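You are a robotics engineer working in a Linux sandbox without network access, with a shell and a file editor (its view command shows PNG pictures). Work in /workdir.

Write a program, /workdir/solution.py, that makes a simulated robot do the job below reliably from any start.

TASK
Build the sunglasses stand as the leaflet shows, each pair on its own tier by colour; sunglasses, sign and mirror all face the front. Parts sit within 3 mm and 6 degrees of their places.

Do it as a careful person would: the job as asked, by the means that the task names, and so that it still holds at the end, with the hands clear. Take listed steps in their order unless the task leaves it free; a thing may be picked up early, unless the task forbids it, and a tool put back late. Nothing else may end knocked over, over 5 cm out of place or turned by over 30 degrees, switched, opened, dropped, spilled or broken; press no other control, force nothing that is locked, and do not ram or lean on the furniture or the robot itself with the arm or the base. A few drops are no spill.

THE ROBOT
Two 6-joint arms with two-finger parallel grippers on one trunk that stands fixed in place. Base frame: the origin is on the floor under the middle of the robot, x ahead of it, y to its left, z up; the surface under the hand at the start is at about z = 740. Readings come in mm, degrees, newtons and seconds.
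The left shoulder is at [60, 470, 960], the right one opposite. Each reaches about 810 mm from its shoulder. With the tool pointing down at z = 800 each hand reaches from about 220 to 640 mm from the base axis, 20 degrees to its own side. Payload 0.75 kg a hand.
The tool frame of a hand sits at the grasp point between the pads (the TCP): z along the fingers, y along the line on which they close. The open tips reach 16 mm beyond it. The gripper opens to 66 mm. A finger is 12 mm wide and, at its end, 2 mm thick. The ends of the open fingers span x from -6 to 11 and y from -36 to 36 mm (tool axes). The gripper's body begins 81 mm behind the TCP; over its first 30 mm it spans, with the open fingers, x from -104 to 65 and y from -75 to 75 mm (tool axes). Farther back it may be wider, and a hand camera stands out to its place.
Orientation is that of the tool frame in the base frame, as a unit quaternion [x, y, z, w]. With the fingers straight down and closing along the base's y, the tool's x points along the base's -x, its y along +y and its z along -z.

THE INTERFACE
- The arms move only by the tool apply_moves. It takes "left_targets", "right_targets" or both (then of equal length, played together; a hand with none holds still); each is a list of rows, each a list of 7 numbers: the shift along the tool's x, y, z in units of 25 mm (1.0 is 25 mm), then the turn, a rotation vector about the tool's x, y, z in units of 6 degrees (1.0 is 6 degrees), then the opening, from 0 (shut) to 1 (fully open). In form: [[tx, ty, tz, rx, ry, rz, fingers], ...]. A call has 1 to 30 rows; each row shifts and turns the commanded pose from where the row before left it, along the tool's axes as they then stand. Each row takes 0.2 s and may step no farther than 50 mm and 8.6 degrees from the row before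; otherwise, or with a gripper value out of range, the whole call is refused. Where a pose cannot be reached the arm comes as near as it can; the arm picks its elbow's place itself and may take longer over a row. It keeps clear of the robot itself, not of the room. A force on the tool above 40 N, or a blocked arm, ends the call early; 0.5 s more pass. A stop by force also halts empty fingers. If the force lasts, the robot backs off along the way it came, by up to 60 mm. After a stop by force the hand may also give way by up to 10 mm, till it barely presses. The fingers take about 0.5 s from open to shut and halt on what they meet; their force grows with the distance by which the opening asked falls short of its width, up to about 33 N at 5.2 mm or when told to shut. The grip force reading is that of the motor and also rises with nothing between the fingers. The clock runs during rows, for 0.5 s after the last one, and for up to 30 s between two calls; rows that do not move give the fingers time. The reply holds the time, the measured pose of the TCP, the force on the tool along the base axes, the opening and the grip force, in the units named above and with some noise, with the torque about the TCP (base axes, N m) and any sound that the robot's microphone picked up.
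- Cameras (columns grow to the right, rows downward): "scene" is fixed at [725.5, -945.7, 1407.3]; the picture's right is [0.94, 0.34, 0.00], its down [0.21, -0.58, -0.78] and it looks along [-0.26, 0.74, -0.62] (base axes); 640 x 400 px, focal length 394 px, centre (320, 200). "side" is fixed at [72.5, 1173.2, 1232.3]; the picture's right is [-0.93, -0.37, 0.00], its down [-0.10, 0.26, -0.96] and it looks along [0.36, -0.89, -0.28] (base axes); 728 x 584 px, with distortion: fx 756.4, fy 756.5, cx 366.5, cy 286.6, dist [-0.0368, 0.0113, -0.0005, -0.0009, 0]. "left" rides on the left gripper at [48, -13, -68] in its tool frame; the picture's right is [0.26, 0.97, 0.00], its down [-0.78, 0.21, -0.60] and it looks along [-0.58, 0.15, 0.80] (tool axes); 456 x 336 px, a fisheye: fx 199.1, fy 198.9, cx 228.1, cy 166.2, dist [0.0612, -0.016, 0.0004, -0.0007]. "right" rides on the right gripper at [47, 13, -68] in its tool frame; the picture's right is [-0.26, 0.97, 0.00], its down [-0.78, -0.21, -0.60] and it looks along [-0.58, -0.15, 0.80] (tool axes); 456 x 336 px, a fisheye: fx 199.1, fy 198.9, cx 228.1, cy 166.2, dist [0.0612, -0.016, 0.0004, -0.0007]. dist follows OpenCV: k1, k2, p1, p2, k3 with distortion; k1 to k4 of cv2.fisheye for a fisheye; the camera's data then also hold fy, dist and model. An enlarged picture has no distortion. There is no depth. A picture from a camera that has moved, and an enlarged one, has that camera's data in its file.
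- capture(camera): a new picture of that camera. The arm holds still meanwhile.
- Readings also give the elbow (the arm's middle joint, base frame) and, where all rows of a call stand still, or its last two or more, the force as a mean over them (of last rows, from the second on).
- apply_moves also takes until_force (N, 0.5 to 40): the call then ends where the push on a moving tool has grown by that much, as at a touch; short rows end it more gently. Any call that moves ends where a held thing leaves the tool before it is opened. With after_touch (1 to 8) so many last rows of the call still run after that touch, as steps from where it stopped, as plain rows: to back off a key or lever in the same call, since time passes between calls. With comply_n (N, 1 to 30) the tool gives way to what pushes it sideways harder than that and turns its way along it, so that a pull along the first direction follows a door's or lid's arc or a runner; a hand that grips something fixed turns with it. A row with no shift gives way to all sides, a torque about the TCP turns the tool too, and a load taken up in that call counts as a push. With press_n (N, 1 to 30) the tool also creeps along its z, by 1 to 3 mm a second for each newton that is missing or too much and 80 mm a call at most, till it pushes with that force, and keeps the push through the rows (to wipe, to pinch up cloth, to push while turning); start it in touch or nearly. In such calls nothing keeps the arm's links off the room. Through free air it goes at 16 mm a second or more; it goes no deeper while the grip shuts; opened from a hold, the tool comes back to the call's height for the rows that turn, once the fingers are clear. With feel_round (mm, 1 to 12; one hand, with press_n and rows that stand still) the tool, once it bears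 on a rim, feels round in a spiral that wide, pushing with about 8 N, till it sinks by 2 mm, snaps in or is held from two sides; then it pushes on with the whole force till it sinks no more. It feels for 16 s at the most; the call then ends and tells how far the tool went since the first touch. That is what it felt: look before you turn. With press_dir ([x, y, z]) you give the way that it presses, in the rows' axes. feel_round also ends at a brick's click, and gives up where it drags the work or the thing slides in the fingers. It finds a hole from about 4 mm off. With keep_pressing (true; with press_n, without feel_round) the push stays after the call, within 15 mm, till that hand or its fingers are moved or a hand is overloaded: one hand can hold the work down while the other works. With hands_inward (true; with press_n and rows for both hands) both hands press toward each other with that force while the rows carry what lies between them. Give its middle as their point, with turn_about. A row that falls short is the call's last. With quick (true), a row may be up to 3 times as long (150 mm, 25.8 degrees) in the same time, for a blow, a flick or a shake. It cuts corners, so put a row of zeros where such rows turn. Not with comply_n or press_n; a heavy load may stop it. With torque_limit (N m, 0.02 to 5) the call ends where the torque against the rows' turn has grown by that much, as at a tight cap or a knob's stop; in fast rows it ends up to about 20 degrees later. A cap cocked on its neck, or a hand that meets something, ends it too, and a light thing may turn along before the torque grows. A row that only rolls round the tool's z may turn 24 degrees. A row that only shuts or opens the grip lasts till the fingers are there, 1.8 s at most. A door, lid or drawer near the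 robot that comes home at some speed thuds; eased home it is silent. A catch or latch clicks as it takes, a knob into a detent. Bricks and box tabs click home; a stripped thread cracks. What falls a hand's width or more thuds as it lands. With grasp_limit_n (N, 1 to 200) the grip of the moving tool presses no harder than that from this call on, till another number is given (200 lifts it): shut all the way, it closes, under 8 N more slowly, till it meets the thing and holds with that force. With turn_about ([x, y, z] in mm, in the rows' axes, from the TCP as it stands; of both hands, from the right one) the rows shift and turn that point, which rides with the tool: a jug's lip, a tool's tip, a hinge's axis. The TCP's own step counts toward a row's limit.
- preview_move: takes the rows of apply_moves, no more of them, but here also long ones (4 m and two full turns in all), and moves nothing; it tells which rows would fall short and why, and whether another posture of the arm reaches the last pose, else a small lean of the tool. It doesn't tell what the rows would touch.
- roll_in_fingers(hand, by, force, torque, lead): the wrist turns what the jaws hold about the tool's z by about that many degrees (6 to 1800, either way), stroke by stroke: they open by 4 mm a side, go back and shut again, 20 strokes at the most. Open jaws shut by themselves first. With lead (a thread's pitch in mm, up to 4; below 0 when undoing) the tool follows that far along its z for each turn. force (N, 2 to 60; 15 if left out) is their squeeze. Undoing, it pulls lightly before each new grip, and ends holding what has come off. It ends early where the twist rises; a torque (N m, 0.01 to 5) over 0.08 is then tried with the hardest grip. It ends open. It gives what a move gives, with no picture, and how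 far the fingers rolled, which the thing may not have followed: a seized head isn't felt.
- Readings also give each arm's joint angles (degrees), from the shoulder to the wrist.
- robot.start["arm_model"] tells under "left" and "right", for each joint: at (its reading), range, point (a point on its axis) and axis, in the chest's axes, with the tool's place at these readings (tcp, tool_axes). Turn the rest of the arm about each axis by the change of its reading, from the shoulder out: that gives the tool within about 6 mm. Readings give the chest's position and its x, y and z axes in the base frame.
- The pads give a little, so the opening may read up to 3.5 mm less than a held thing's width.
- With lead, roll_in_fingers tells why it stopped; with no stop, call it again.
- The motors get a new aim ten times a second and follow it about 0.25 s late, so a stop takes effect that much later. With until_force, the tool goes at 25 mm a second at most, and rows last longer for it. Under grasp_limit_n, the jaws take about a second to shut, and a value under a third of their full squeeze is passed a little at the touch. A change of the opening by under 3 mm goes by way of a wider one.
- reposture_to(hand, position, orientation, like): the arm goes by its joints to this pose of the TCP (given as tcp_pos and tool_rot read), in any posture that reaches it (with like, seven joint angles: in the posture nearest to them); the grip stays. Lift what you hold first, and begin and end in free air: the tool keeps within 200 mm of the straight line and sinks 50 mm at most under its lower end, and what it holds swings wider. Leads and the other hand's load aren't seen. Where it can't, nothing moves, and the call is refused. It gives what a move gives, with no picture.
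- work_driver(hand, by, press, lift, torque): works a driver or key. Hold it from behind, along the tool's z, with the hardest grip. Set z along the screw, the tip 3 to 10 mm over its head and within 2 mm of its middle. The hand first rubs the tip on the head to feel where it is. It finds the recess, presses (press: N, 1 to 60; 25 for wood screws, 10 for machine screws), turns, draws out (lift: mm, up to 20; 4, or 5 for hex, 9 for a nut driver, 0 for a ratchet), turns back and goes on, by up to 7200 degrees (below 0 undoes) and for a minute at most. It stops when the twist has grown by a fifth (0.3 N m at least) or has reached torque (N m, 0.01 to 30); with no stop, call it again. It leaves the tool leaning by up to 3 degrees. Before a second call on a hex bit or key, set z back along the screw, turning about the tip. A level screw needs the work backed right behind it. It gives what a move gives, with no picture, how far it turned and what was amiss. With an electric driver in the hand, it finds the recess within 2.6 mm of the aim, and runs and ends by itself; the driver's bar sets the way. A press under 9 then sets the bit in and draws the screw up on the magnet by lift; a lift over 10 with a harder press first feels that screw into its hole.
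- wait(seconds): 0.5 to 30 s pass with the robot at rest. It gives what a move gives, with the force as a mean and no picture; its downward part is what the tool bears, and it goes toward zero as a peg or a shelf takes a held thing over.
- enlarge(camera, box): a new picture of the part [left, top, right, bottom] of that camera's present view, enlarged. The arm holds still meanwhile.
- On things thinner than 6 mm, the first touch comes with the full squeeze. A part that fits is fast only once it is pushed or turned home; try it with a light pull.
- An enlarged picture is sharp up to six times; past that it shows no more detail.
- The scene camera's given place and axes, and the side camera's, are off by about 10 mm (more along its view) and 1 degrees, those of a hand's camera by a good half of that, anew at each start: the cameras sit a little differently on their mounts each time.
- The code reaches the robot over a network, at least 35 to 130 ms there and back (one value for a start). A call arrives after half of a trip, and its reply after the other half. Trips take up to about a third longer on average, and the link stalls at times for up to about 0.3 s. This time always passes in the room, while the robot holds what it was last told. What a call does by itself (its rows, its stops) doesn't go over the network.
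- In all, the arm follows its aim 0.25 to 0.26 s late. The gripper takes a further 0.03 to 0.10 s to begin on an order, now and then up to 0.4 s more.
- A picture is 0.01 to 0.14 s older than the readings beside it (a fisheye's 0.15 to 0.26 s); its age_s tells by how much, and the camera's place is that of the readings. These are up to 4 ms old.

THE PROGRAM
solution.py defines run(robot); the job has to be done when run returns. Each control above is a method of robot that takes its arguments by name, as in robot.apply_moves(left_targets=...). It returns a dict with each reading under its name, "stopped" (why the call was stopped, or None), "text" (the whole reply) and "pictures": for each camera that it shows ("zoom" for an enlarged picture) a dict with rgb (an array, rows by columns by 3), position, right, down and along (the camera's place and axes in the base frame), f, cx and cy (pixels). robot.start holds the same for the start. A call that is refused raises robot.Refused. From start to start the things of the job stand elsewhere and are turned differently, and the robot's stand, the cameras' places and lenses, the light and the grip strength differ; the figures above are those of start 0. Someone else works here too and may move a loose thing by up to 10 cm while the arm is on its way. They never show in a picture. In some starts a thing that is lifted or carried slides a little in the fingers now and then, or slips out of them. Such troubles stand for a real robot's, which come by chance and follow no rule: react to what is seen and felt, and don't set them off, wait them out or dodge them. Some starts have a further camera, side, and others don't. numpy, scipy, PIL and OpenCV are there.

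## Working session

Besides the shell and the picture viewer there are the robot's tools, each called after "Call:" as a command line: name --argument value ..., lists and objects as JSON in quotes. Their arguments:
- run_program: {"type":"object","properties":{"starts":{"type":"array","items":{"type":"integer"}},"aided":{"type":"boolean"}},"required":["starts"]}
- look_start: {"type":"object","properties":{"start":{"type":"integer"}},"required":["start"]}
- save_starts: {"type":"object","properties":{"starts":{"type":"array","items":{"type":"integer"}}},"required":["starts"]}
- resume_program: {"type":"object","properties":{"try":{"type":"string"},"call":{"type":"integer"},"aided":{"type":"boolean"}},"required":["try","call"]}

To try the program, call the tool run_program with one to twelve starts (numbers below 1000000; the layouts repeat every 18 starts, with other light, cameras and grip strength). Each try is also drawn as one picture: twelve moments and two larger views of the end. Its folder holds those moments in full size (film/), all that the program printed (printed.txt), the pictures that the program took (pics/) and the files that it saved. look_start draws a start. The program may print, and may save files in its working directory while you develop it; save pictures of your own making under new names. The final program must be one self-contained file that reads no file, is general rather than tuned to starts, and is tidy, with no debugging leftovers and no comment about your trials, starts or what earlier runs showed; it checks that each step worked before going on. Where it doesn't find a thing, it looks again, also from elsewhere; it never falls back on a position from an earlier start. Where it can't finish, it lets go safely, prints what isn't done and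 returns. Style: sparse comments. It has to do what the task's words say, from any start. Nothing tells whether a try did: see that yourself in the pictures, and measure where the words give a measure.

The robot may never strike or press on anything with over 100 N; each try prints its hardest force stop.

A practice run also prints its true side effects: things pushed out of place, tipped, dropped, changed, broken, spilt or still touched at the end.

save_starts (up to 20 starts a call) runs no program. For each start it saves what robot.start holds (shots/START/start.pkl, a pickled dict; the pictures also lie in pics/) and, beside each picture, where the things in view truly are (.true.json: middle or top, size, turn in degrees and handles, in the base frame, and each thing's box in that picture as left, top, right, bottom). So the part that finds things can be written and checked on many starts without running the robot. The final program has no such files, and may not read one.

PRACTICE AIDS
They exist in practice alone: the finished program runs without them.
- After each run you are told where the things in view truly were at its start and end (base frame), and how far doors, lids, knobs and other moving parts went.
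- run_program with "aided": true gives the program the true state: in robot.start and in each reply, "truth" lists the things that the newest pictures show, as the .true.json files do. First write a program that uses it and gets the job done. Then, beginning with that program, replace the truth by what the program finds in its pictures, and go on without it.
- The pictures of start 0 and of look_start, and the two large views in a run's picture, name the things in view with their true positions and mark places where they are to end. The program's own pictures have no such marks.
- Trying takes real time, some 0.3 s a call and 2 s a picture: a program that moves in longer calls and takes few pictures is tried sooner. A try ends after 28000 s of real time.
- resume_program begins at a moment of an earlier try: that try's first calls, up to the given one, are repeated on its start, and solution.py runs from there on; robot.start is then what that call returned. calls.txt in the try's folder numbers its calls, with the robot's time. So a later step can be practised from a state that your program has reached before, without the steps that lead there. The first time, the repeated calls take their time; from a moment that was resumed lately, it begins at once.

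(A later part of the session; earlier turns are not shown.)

Call:
run_program --starts '[22,30,31,32,33,34,35]'

```text
start 22: the program ran to its end; ended at 97 s after 64 calls; force stops 0; side effects: none; picture: runs/013_start22/film.png
truly, at the start (base frame, mm): stand plinth middle [375.0, -9.0, 777.0], turned 8.0 degrees; tier beam middle [387.0, -160.0, 752.0], turned -88.0 degrees; grooved bar middle [640.0, -299.0, 747.0], turned -172.0 degrees; temple bar middle [478.0, -367.0, 748.0], turned -96.0 degrees; show sunglasses middle [334.0, 369.0, 762.0], turned -70.0 degrees; stand post middle [643.0, -19.0, 786.0], turned -37.0 degrees; tier beam middle [361.0, -215.0, 752.0], turned -92.0 degrees; grooved bar middle [562.0, -137.0, 747.0], turned -100.0 degrees; temple bar middle [539.0, -361.0, 748.0], turned -93.0 degrees; show sunglasses middle [263.0, 210.0, 761.0], turned -91.0 degrees; stand post middle [499.0, -14.0, 786.0], turned 167.0 degrees; tier beam middle [357.0, -282.0, 752.0], turned -105.0 degrees; grooved bar middle [678.0, -448.0, 747.0], turned -144.0 degrees; temple bar middle [668.0, -163.0, 748.0], turned 75.0 degrees; show sunglasses middle [442.0, 168.0, 763.0], turned -62.0 degrees; stand post middle [302.0, -363.0, 786.0], turned -68.0 degrees
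truly, at the end (base frame, mm): stand plinth middle [375.0, -9.0, 777.0], turned 8.0 degrees; tier beam middle [387.0, -160.0, 752.0], turned -88.0 degrees; grooved bar middle [640.0, -299.0, 747.0], turned -172.0 degrees; temple bar middle [478.0, -367.0, 748.0], turned -96.0 degrees; show sunglasses middle [334.0, 369.0, 762.0], turned -70.0 degrees; stand post middle [643.0, -19.0, 786.0], turned -37.0 degrees; tier beam middle [361.0, -215.0, 752.0], turned -92.0 degrees; grooved bar middle [562.0, -137.0, 747.0], turned -100.0 degrees; temple bar middle [539.0, -361.0, 748.0], turned -93.0 degrees; show sunglasses middle [263.0, 210.0, 761.0], turned -91.0 degrees; stand post middle [499.0, -14.0, 786.0], turned 167.0 degrees; tier beam middle [357.0, -282.0, 752.0], turned -105.0 degrees; grooved bar middle [678.0, -448.0, 747.0], turned -144.0 degrees; temple bar middle [668.0, -163.0, 748.0], turned 75.0 degrees; show sunglasses middle [442.0, 168.0, 763.0], turned -62.0 degrees; stand post middle [302.0, -363.0, 786.0], turned -68.0 degrees

start 30: the program ran to its end; ended at 101 s after 65 calls; force stops 0; side effects: none; picture: runs/013_start30/film.png
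truly, at the start (base frame, mm): stand plinth middle [438.0, 26.0, 777.0], turned 86.0 degrees; tier beam middle [400.0, -105.0, 752.0], turned -109.0 degrees; grooved bar middle [557.0, -194.0, 747.0], turned 118.0 degrees; temple bar middle [485.0, -370.0, 748.0], turned -90.0 degrees; show sunglasses middle [299.0, 370.0, 762.0], turned -118.0 degrees; stand post middle [393.0, 345.0, 786.0], turned 103.0 degrees; tier beam middle [364.0, -203.0, 752.0], turned -80.0 degrees; grooved bar middle [689.0, -271.0, 747.0], turned -149.0 degrees; temple bar middle [549.0, -370.0, 748.0], turned -88.0 degrees; show sunglasses middle [303.0, 149.0, 761.0], turned -83.0 degrees; stand post middle [578.0, -75.0, 786.0], turned -132.0 degrees; tier beam middle [343.0, -377.0, 752.0], turned 168.0 degrees; grooved bar middle [600.0, 65.0, 747.0], turned 46.0 degrees; temple bar middle [658.0, -405.0, 748.0], turned -45.0 degrees; show sunglasses middle [449.0, 186.0, 763.0], turned -90.0 degrees; stand post middle [281.0, -66.0, 786.0], turned 25.0 degrees
truly, at the end (base frame, mm): stand plinth middle [438.0, 26.0, 777.0], turned 86.0 degrees; tier beam middle [400.0, -105.0, 752.0], turned -109.0 degrees; grooved bar middle [557.0, -194.0, 747.0], turned 118.0 degrees; temple bar middle [485.0, -370.0, 748.0], turned -90.0 degrees; show sunglasses middle [299.0, 370.0, 762.0], turned -118.0 degrees; stand post middle [393.0, 345.0, 786.0], turned 103.0 degrees; tier beam middle [364.0, -203.0, 752.0], turned -80.0 degrees; grooved bar middle [689.0, -271.0, 747.0], turned -149.0 degrees; temple bar middle [549.0, -370.0, 748.0], turned -88.0 degrees; show sunglasses middle [303.0, 149.0, 761.0], turned -83.0 degrees; stand post middle [578.0, -75.0, 786.0], turned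 -132.0 degrees; tier beam middle [343.0, -377.0, 752.0], turned 168.0 degrees; grooved bar middle [600.0, 65.0, 747.0], turned 46.0 degrees; temple bar middle [658.0, -405.0, 748.0], turned -45.0 degrees; show sunglasses middle [449.0, 186.0, 763.0], turned -90.0 degrees; stand post middle [281.0, -66.0, 786.0], turned 25.0 degrees

start 31: the program ran to its end; ended at 100 s after 64 calls; force stops 0; side effects: none; picture: runs/013_start31/film.png
truly, at the start (base frame, mm): stand plinth middle [494.0, -28.0, 777.0], turned -2.0 degrees; tier beam middle [362.0, -163.0, 752.0], turned -86.0 degrees; grooved bar middle [688.0, -167.0, 747.0], turned -4.0 degrees; temple bar middle [468.0, -372.0, 748.0], turned -81.0 degrees; show sunglasses middle [359.0, 379.0, 762.0], turned -94.0 degrees; stand post middle [348.0, 187.0, 786.0], turned -98.0 degrees; tier beam middle [358.0, -234.0, 752.0], turned -86.0 degrees; grooved bar middle [412.0, -381.0, 747.0], turned -86.0 degrees; temple bar middle [543.0, -406.0, 748.0], turned -89.0 degrees; show sunglasses middle [281.0, 193.0, 761.0], turned -102.0 degrees; stand post middle [637.0, -60.0, 786.0], turned 47.0 degrees; tier beam middle [324.0, -364.0, 752.0], turned 151.0 degrees; grooved bar middle [518.0, -211.0, 747.0], turned -97.0 degrees; temple bar middle [709.0, -346.0, 748.0], turned 177.0 degrees; show sunglasses middle [460.0, 150.0, 763.0], turned -81.0 degrees; stand post middle [337.0, 1.0, 786.0], turned 174.0 degrees
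truly, at the end (base frame, mm): stand plinth middle [494.0, -28.0, 777.0], turned -2.0 degrees; tier beam middle [362.0, -163.0, 752.0], turned -86.0 degrees; grooved bar middle [688.0, -167.0, 747.0], turned -4.0 degrees; temple bar middle [468.0, -372.0, 748.0], turned -81.0 degrees; show sunglasses middle [359.0, 379.0, 762.0], turned -94.0 degrees; stand post middle [348.0, 187.0, 786.0], turned -98.0 degrees; tier beam middle [358.0, -234.0, 752.0], turned -86.0 degrees; grooved bar middle [412.0, -381.0, 747.0], turned -86.0 degrees; temple bar middle [543.0, -406.0, 748.0], turned -89.0 degrees; show sunglasses middle [281.0, 193.0, 761.0], turned -102.0 degrees; stand post middle [637.0, -60.0, 786.0], turned 47.0 degrees; tier beam middle [324.0, -364.0, 752.0], turned 151.0 degrees; grooved bar middle [518.0, -211.0, 747.0], turned -97.0 degrees; temple bar middle [709.0, -346.0, 748.0], turned 177.0 degrees; show sunglasses middle [460.0, 150.0, 763.0], turned -81.0 degrees; stand post middle [337.0, 1.0, 786.0], turned 174.0 degrees

start 32: the program ran to its end; ended at 95 s after 64 calls; force stops 0; side effects: none; picture: runs/013_start32/film.png
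truly, at the start (base frame, mm): stand plinth middle [432.0, -35.0, 777.0], turned -100.0 degrees; tier beam middle [346.0, -163.0, 752.0], turned -89.0 degrees; grooved bar middle [608.0, -142.0, 747.0], turned 155.0 degrees; temple bar middle [490.0, -351.0, 748.0], turned -96.0 degrees; show sunglasses middle [323.0, 400.0, 762.0], turned -104.0 degrees; stand post middle [289.0, 28.0, 786.0], turned 11.0 degrees; tier beam middle [388.0, -223.0, 752.0], turned -88.0 degrees; grooved bar middle [660.0, -223.0, 747.0], turned 178.0 degrees; temple bar middle [544.0, -389.0, 748.0], turned -93.0 degrees; show sunglasses middle [291.0, 219.0, 761.0], turned -115.0 degrees; stand post middle [397.0, 157.0, 786.0], turned -44.0 degrees; tier beam middle [321.0, -335.0, 752.0], turned -25.0 degrees; grooved bar middle [722.0, -434.0, 747.0], turned -105.0 degrees; temple bar middle [613.0, -386.0, 748.0], turned -99.0 degrees; show sunglasses middle [499.0, 191.0, 763.0], turned -114.0 degrees; stand post middle [602.0, -53.0, 786.0], turned -6.0 degrees
truly, at the end (base frame, mm): stand plinth middle [432.0, -35.0, 777.0], turned -100.0 degrees; tier beam middle [346.0, -163.0, 752.0], turned -89.0 degrees; grooved bar middle [608.0, -142.0, 747.0], turned 155.0 degrees; temple bar middle [490.0, -351.0, 748.0], turned -96.0 degrees; show sunglasses middle [323.0, 400.0, 762.0], turned -104.0 degrees; stand post middle [289.0, 28.0, 786.0], turned 11.0 degrees; tier beam middle [388.0, -223.0, 752.0], turned -88.0 degrees; grooved bar middle [660.0, -223.0, 747.0], turned 178.0 degrees; temple bar middle [544.0, -389.0, 748.0], turned -93.0 degrees; show sunglasses middle [291.0, 219.0, 761.0], turned -115.0 degrees; stand post middle [397.0, 157.0, 786.0], turned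 -44.0 degrees; tier beam middle [321.0, -335.0, 752.0], turned -25.0 degrees; grooved bar middle [722.0, -434.0, 747.0], turned -105.0 degrees; temple bar middle [613.0, -386.0, 748.0], turned -99.0 degrees; show sunglasses middle [499.0, 191.0, 763.0], turned -114.0 degrees; stand post middle [602.0, -53.0, 786.0], turned -6.0 degrees

start 33: the program ran to its end; ended at 100 s after 64 calls; force stops 0; side effects: none; picture: runs/013_start33/film.png
truly, at the start (base frame, mm): stand plinth middle [611.0, -65.0, 777.0], turned -93.0 degrees; tier beam middle [372.0, -266.0, 752.0], turned -93.0 degrees; grooved bar middle [425.0, -529.0, 747.0], turned 103.0 degrees; temple bar middle [607.0, -468.0, 748.0], turned -81.0 degrees; show sunglasses middle [302.0, 249.0, 762.0], turned -66.0 degrees; stand post middle [423.0, 63.0, 786.0], turned 99.0 degrees; tier beam middle [359.0, -171.0, 752.0], turned 65.0 degrees; grooved bar middle [707.0, -465.0, 747.0], turned -126.0 degrees; temple bar middle [677.0, -318.0, 748.0], turned 1.0 degrees; show sunglasses middle [332.0, 66.0, 761.0], turned -75.0 degrees; stand post middle [478.0, -54.0, 786.0], turned -124.0 degrees; tier beam middle [398.0, -317.0, 752.0], turned -90.0 degrees; grooved bar middle [690.0, -220.0, 747.0], turned 32.0 degrees; temple bar middle [522.0, -339.0, 748.0], turned -88.0 degrees; show sunglasses middle [488.0, 62.0, 763.0], turned -84.0 degrees; stand post middle [543.0, 95.0, 786.0], turned -166.0 degrees
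truly, at the end (base frame, mm): stand plinth middle [611.0, -65.0, 777.0], turned -93.0 degrees; tier beam middle [372.0, -266.0, 752.0], turned -93.0 degrees; grooved bar middle [425.0, -529.0, 747.0], turned 103.0 degrees; temple bar middle [607.0, -468.0, 748.0], turned -81.0 degrees; show sunglasses middle [302.0, 249.0, 762.0], turned -66.0 degrees; stand post middle [423.0, 63.0, 786.0], turned 99.0 degrees; tier beam middle [359.0, -171.0, 752.0], turned 65.0 degrees; grooved bar middle [707.0, -465.0, 747.0], turned -126.0 degrees; temple bar middle [677.0, -318.0, 748.0], turned 1.0 degrees; show sunglasses middle [332.0, 66.0, 761.0], turned -75.0 degrees; stand post middle [478.0, -54.0, 786.0], turned -124.0 degrees; tier beam middle [398.0, -317.0, 752.0], turned -90.0 degrees; grooved bar middle [690.0, -220.0, 747.0], turned 32.0 degrees; temple bar middle [522.0, -339.0, 748.0], turned -88.0 degrees; show sunglasses middle [488.0, 62.0, 763.0], turned -84.0 degrees; stand post middle [543.0, 95.0, 786.0], turned -166.0 degrees

start 34: the program ran to its end; ended at 92 s after 64 calls; force stops 0; side effects: none; picture: runs/013_start34/film.png
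truly, at the start (base frame, mm): stand plinth middle [522.0, -60.0, 777.0], turned 6.0 degrees; tier beam middle [403.0, -201.0, 752.0], turned -79.0 degrees; grooved bar middle [536.0, -265.0, 747.0], turned -92.0 degrees; temple bar middle [503.0, -469.0, 748.0], turned -96.0 degrees; show sunglasses middle [350.0, 336.0, 762.0], turned -89.0 degrees; stand post middle [471.0, 125.0, 786.0], turned 88.0 degrees; tier beam middle [416.0, -272.0, 752.0], turned -90.0 degrees; grooved bar middle [659.0, -118.0, 747.0], turned 45.0 degrees; temple bar middle [591.0, -487.0, 748.0], turned 78.0 degrees; show sunglasses middle [344.0, 86.0, 761.0], turned -66.0 degrees; stand post middle [592.0, -247.0, 786.0], turned -75.0 degrees; tier beam middle [416.0, -348.0, 752.0], turned -90.0 degrees; grooved bar middle [696.0, -281.0, 747.0], turned 134.0 degrees; temple bar middle [750.0, -461.0, 748.0], turned -135.0 degrees; show sunglasses middle [535.0, 155.0, 763.0], turned -106.0 degrees; stand post middle [389.0, -57.0, 786.0], turned -131.0 degrees
truly, at the end (base frame, mm): stand plinth middle [522.0, -60.0, 777.0], turned 6.0 degrees; tier beam middle [403.0, -201.0, 752.0], turned -79.0 degrees; grooved bar middle [536.0, -265.0, 747.0], turned -92.0 degrees; temple bar middle [503.0, -469.0, 748.0], turned -96.0 degrees; show sunglasses middle [350.0, 336.0, 762.0], turned -89.0 degrees; stand post middle [471.0, 125.0, 786.0], turned 88.0 degrees; tier beam middle [416.0, -272.0, 752.0], turned -90.0 degrees; grooved bar middle [659.0, -118.0, 747.0], turned 45.0 degrees; temple bar middle [591.0, -487.0, 748.0], turned 78.0 degrees; show sunglasses middle [344.0, 86.0, 761.0], turned -66.0 degrees; stand post middle [592.0, -247.0, 786.0], turned -75.0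 degrees; tier beam middle [416.0, -348.0, 752.0], turned -90.0 degrees; grooved bar middle [696.0, -281.0, 747.0], turned 134.0 degrees; temple bar middle [750.0, -461.0, 748.0], turned -135.0 degrees; show sunglasses middle [535.0, 155.0, 763.0], turned -106.0 degrees; stand post middle [389.0, -57.0, 786.0], turned -131.0 degrees

start 35: the program ran to its end; ended at 125 s after 86 calls; force stops 0; side effects: none; picture: runs/013_start35/film.png
truly, at the start (base frame, mm): stand plinth middle [435.0, -120.0, 777.0], turned -89.0 degrees; tier beam middle [339.0, -250.0, 752.0], turned 69.0 degrees; grooved bar middle [587.0, -379.0, 747.0], turned -8.0 degrees; temple bar middle [612.0, -534.0, 748.0], turned -76.0 degrees; show sunglasses middle [350.0, 282.0, 762.0], turned -128.0 degrees; stand post middle [463.0, -272.0, 786.0], turned -157.0 degrees; tier beam middle [322.0, -379.0, 752.0], turned 59.0 degrees; grooved bar middle [625.0, -72.0, 747.0], turned 108.0 degrees; temple bar middle [689.0, -247.0, 748.0], turned 106.0 degrees; show sunglasses middle [304.0, 90.0, 761.0], turned -92.0 degrees; stand post middle [407.0, -14.0, 786.0], turned 93.0 degrees; tier beam middle [412.0, -543.0, 752.0], turned -14.0 degrees; grooved bar middle [585.0, -259.0, 747.0], turned -58.0 degrees; temple bar middle [506.0, -525.0, 748.0], turned 87.0 degrees; show sunglasses middle [500.0, 53.0, 763.0], turned -64.0 degrees; stand post middle [376.0, 57.0, 786.0], turned -95.0 degrees
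truly, at the end (base frame, mm): stand plinth middle [435.0, -120.0, 777.0], turned -89.0 degrees; tier beam middle [339.0, -250.0, 752.0], turned 69.0 degrees; grooved bar middle [587.0, -379.0, 747.0], turned -8.0 degrees; temple bar middle [612.0, -534.0, 748.0], turned -76.0 degrees; show sunglasses middle [350.0, 282.0, 762.0], turned -128.0 degrees; stand post middle [463.0, -272.0, 786.0], turned -157.0 degrees; tier beam middle [322.0, -379.0, 752.0], turned 59.0 degrees; grooved bar middle [625.0, -72.0, 747.0], turned 108.0 degrees; temple bar middle [689.0, -247.0, 748.0], turned 106.0 degrees; show sunglasses middle [304.0, 90.0, 761.0], turned -92.0 degrees; stand post middle [407.0, -14.0, 786.0], turned 93.0 degrees; tier beam middle [412.0, -543.0, 752.0], turned -14.0 degrees; grooved bar middle [585.0, -259.0, 747.0], turned -58.0 degrees; temple bar middle [506.0, -525.0, 748.0], turned 87.0 degrees; show sunglasses middle [500.0, 53.0, 763.0], turned -64.0 degrees; stand post middle [376.0, 57.0, 786.0], turned -95.0 degrees
```

```bash
cd /workdir; ls -la . src dev runs | head -120; wc -l src/*.py
```

```text
.:
total 44
drwxr-xr-x  9 agent agent 4096 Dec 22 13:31 .
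drwxr-xr-x 22 root  root  4096 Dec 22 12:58 ..
drwxr-xr-x  3 agent agent 4096 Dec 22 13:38 dev
drwxr-xr-x  2 agent agent 4096 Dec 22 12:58 pics
drwxr-xr-x 30 agent agent 4096 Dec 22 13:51 runs
drwxr-xr-x 24 agent agent 4096 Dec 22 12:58 shots
-rw-r--r--  1 agent agent  148 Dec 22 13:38 solution.py
drwxr-xr-x  3 agent agent 4096 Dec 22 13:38 src
drwxr-xr-x  3 agent agent 4096 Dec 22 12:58 start0
drwxr-xr-x  2 agent agent 4096 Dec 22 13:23 v

dev:
total 412
drwxr-xr-x 3 agent agent   4096 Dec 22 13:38 .
drwxr-xr-x 9 agent agent   4096 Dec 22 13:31 ..
-rw-r--r-- 1 agent agent    453 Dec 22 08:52 P.pkl
drwxr-xr-x 2 agent agent   4096 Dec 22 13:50 __pycache__
-rw-r--r-- 1 agent agent   2061 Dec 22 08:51 ba.py
-rw-r--r-- 1 agent agent   3443 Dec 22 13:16 bb.py
-rw-r--r-- 1 agent agent   1166 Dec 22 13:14 chk.py
-rw-r--r-- 1 agent agent    972 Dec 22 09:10 dv.py
-rw-r--r-- 1 agent agent   9786 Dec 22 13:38 extra.pkl
-rw-r--r-- 1 agent agent    393 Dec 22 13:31 extra.py
-rw-r--r-- 1 agent agent   2187 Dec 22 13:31 fake.py
-rw-r--r-- 1 agent agent   4257 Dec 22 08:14 geo.py
-rw-r--r-- 1 agent agent    628 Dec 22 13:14 mo.py
-rw-r--r-- 1 agent agent    742 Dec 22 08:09 mont.py
-rw-r--r-- 1 agent agent   1071 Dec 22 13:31 off.py
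-rw-r--r-- 1 agent agent   1000 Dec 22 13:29 p1.py
-rw-r--r-- 1 agent agent    692 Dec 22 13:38 p2.py
-rw-r--r-- 1 agent agent   1910 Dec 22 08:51 par.py
-rw-r--r-- 1 agent agent   4949 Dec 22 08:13 t1.pkl
-rw-r--r-- 1 agent agent   1168 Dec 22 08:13 t1.py
-rw-r--r-- 1 agent agent    780 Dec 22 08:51 t2.py
-rw-r--r-- 1 agent agent 229064 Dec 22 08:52 t3.pkl
-rw-r--r-- 1 agent agent   1197 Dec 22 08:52 t3.py
-rw-r--r-- 1 agent agent   2244 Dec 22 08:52 t4.py
-rw-r--r-- 1 agent agent    805 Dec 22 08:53 t5.py
-rw-r--r-- 1 agent agent   2737 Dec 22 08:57 t6.py
-rw-r--r-- 1 agent agent   1564 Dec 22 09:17 u1.py
-rw-r--r-- 1 agent agent    737 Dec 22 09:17 u2.py
-rw-r--r-- 1 agent agent   1570 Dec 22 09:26 u3.py
-rw-r--r-- 1 agent agent   1338 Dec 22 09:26 u4.py
-rw-r--r-- 1 agent agent    359 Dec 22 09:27 u5.py
-rw-r--r-- 1 agent agent    876 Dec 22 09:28 u6.py
-rw-r--r-- 1 agent agent    709 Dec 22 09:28 u6b.py
-rw-r--r-- 1 agent agent   1364 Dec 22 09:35 u7.py
-rw-r--r-- 1 agent agent    694 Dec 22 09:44 u8.py
-rw-r--r-- 1 agent agent  13623 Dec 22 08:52 vis.py
-rw-r--r-- 1 agent agent    614 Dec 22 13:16 w1.py
-rw-r--r-- 1 agent agent    716 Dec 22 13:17 w2.py
-rw-r--r-- 1 agent agent    744 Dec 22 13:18 w3.py
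-rw-r--r-- 1 agent agent    534 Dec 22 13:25 w4.py
-rw-r--r-- 1 agent agent    464 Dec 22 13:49 x1.py

runs:
total 120
drwxr-xr-x 30 agent agent 4096 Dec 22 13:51 .
drwxr-xr-x  9 agent agent 4096 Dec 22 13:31 ..
drwxr-xr-x  3 agent agent 4096 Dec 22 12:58 002_start0
drwxr-xr-x  2 agent agent 4096 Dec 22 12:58 003_start0
drwxr-xr-x  2 agent agent 4096 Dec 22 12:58 004_start0
drwxr-xr-x  2 agent agent 4096 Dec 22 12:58 006_start0
drwxr-xr-x  2 agent agent 4096 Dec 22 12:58 006_start18
drwxr-xr-x  2 agent agent 4096 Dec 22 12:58 006_start36
drwxr-xr-x  2 agent agent 4096 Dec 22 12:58 007_start1
drwxr-xr-x  5 agent agent 4096 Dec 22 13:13 008_start0
drwxr-xr-x  5 agent agent 4096 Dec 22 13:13 008_start1
drwxr-xr-x  5 agent agent 4096 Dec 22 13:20 009_start20
drwxr-xr-x  5 agent agent 4096 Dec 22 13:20 009_start21
drwxr-xr-x  5 agent agent 4096 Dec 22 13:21 009_start22
drwxr-xr-x  5 agent agent 4096 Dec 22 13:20 009_start23
drwxr-xr-x  5 agent agent 4096 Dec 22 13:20 009_start24
drwxr-xr-x  5 agent agent 4096 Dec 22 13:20 009_start25
drwxr-xr-x  5 agent agent 4096 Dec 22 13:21 009_start26
drwxr-xr-x  5 agent agent 4096 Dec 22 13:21 009_start27
drwxr-xr-x  5 agent agent 4096 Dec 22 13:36 010_start28
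drwxr-xr-x  5 agent agent 4096 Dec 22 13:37 010_start29
drwxr-xr-x  5 agent agent 4096 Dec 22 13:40 011_start28
drwxr-xr-x  5 agent agent 4096 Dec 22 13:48 012_start46
drwxr-xr-x  5 agent agent 4096 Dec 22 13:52 013_start22
drwxr-xr-x  5 agent agent 4096 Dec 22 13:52 013_start30
drwxr-xr-x  5 agent agent 4096 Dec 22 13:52 013_start31
drwxr-xr-x  5 agent agent 4096 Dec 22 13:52 013_start32
drwxr-xr-x  5 agent agent 4096 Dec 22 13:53 013_start33
drwxr-xr-x  5 agent agent 4096 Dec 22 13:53 013_start34
drwxr-xr-x  5 agent agent 4096 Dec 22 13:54 013_start35

src:
total 104
drwxr-xr-x 3 agent agent  4096 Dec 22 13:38 .
drwxr-xr-x 9 agent agent  4096 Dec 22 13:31 ..
drwxr-xr-x 2 agent agent  4096 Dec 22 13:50 __pycache__
-rw-r--r-- 1 agent agent  2209 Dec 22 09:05 a_geo.py
-rw-r--r-- 1 agent agent  7304 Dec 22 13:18 b_shape.py
-rw-r--r-- 1 agent agent  4989 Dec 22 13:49 c_parts.py
-rw-r--r-- 1 agent agent 11637 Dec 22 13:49 d_vision.py
-rw-r--r-- 1 agent agent  2386 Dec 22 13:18 dbg.py
-rw-r--r-- 1 agent agent 10133 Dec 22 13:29 e_arm.py
-rw-r--r-- 1 agent agent 11662 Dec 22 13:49 f_world.py
-rw-r--r-- 1 agent agent  8181 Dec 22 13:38 g_plan.py
-rw-r--r-- 1 agent agent  6842 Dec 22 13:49 h_cell.py
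-rw-r--r-- 1 agent agent  6911 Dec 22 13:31 i_hands.py
-rw-r--r-- 1 agent agent  5504 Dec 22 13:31 j_job.py
   92 src/a_geo.py
  134 src/b_shape.py
  108 src/c_parts.py
  219 src/d_vision.py
   32 src/dbg.py
  194 src/e_arm.py
  227 src/f_world.py
  150 src/g_plan.py
  134 src/h_cell.py
  137 src/i_hands.py
  115 src/j_job.py
 1542 total
```

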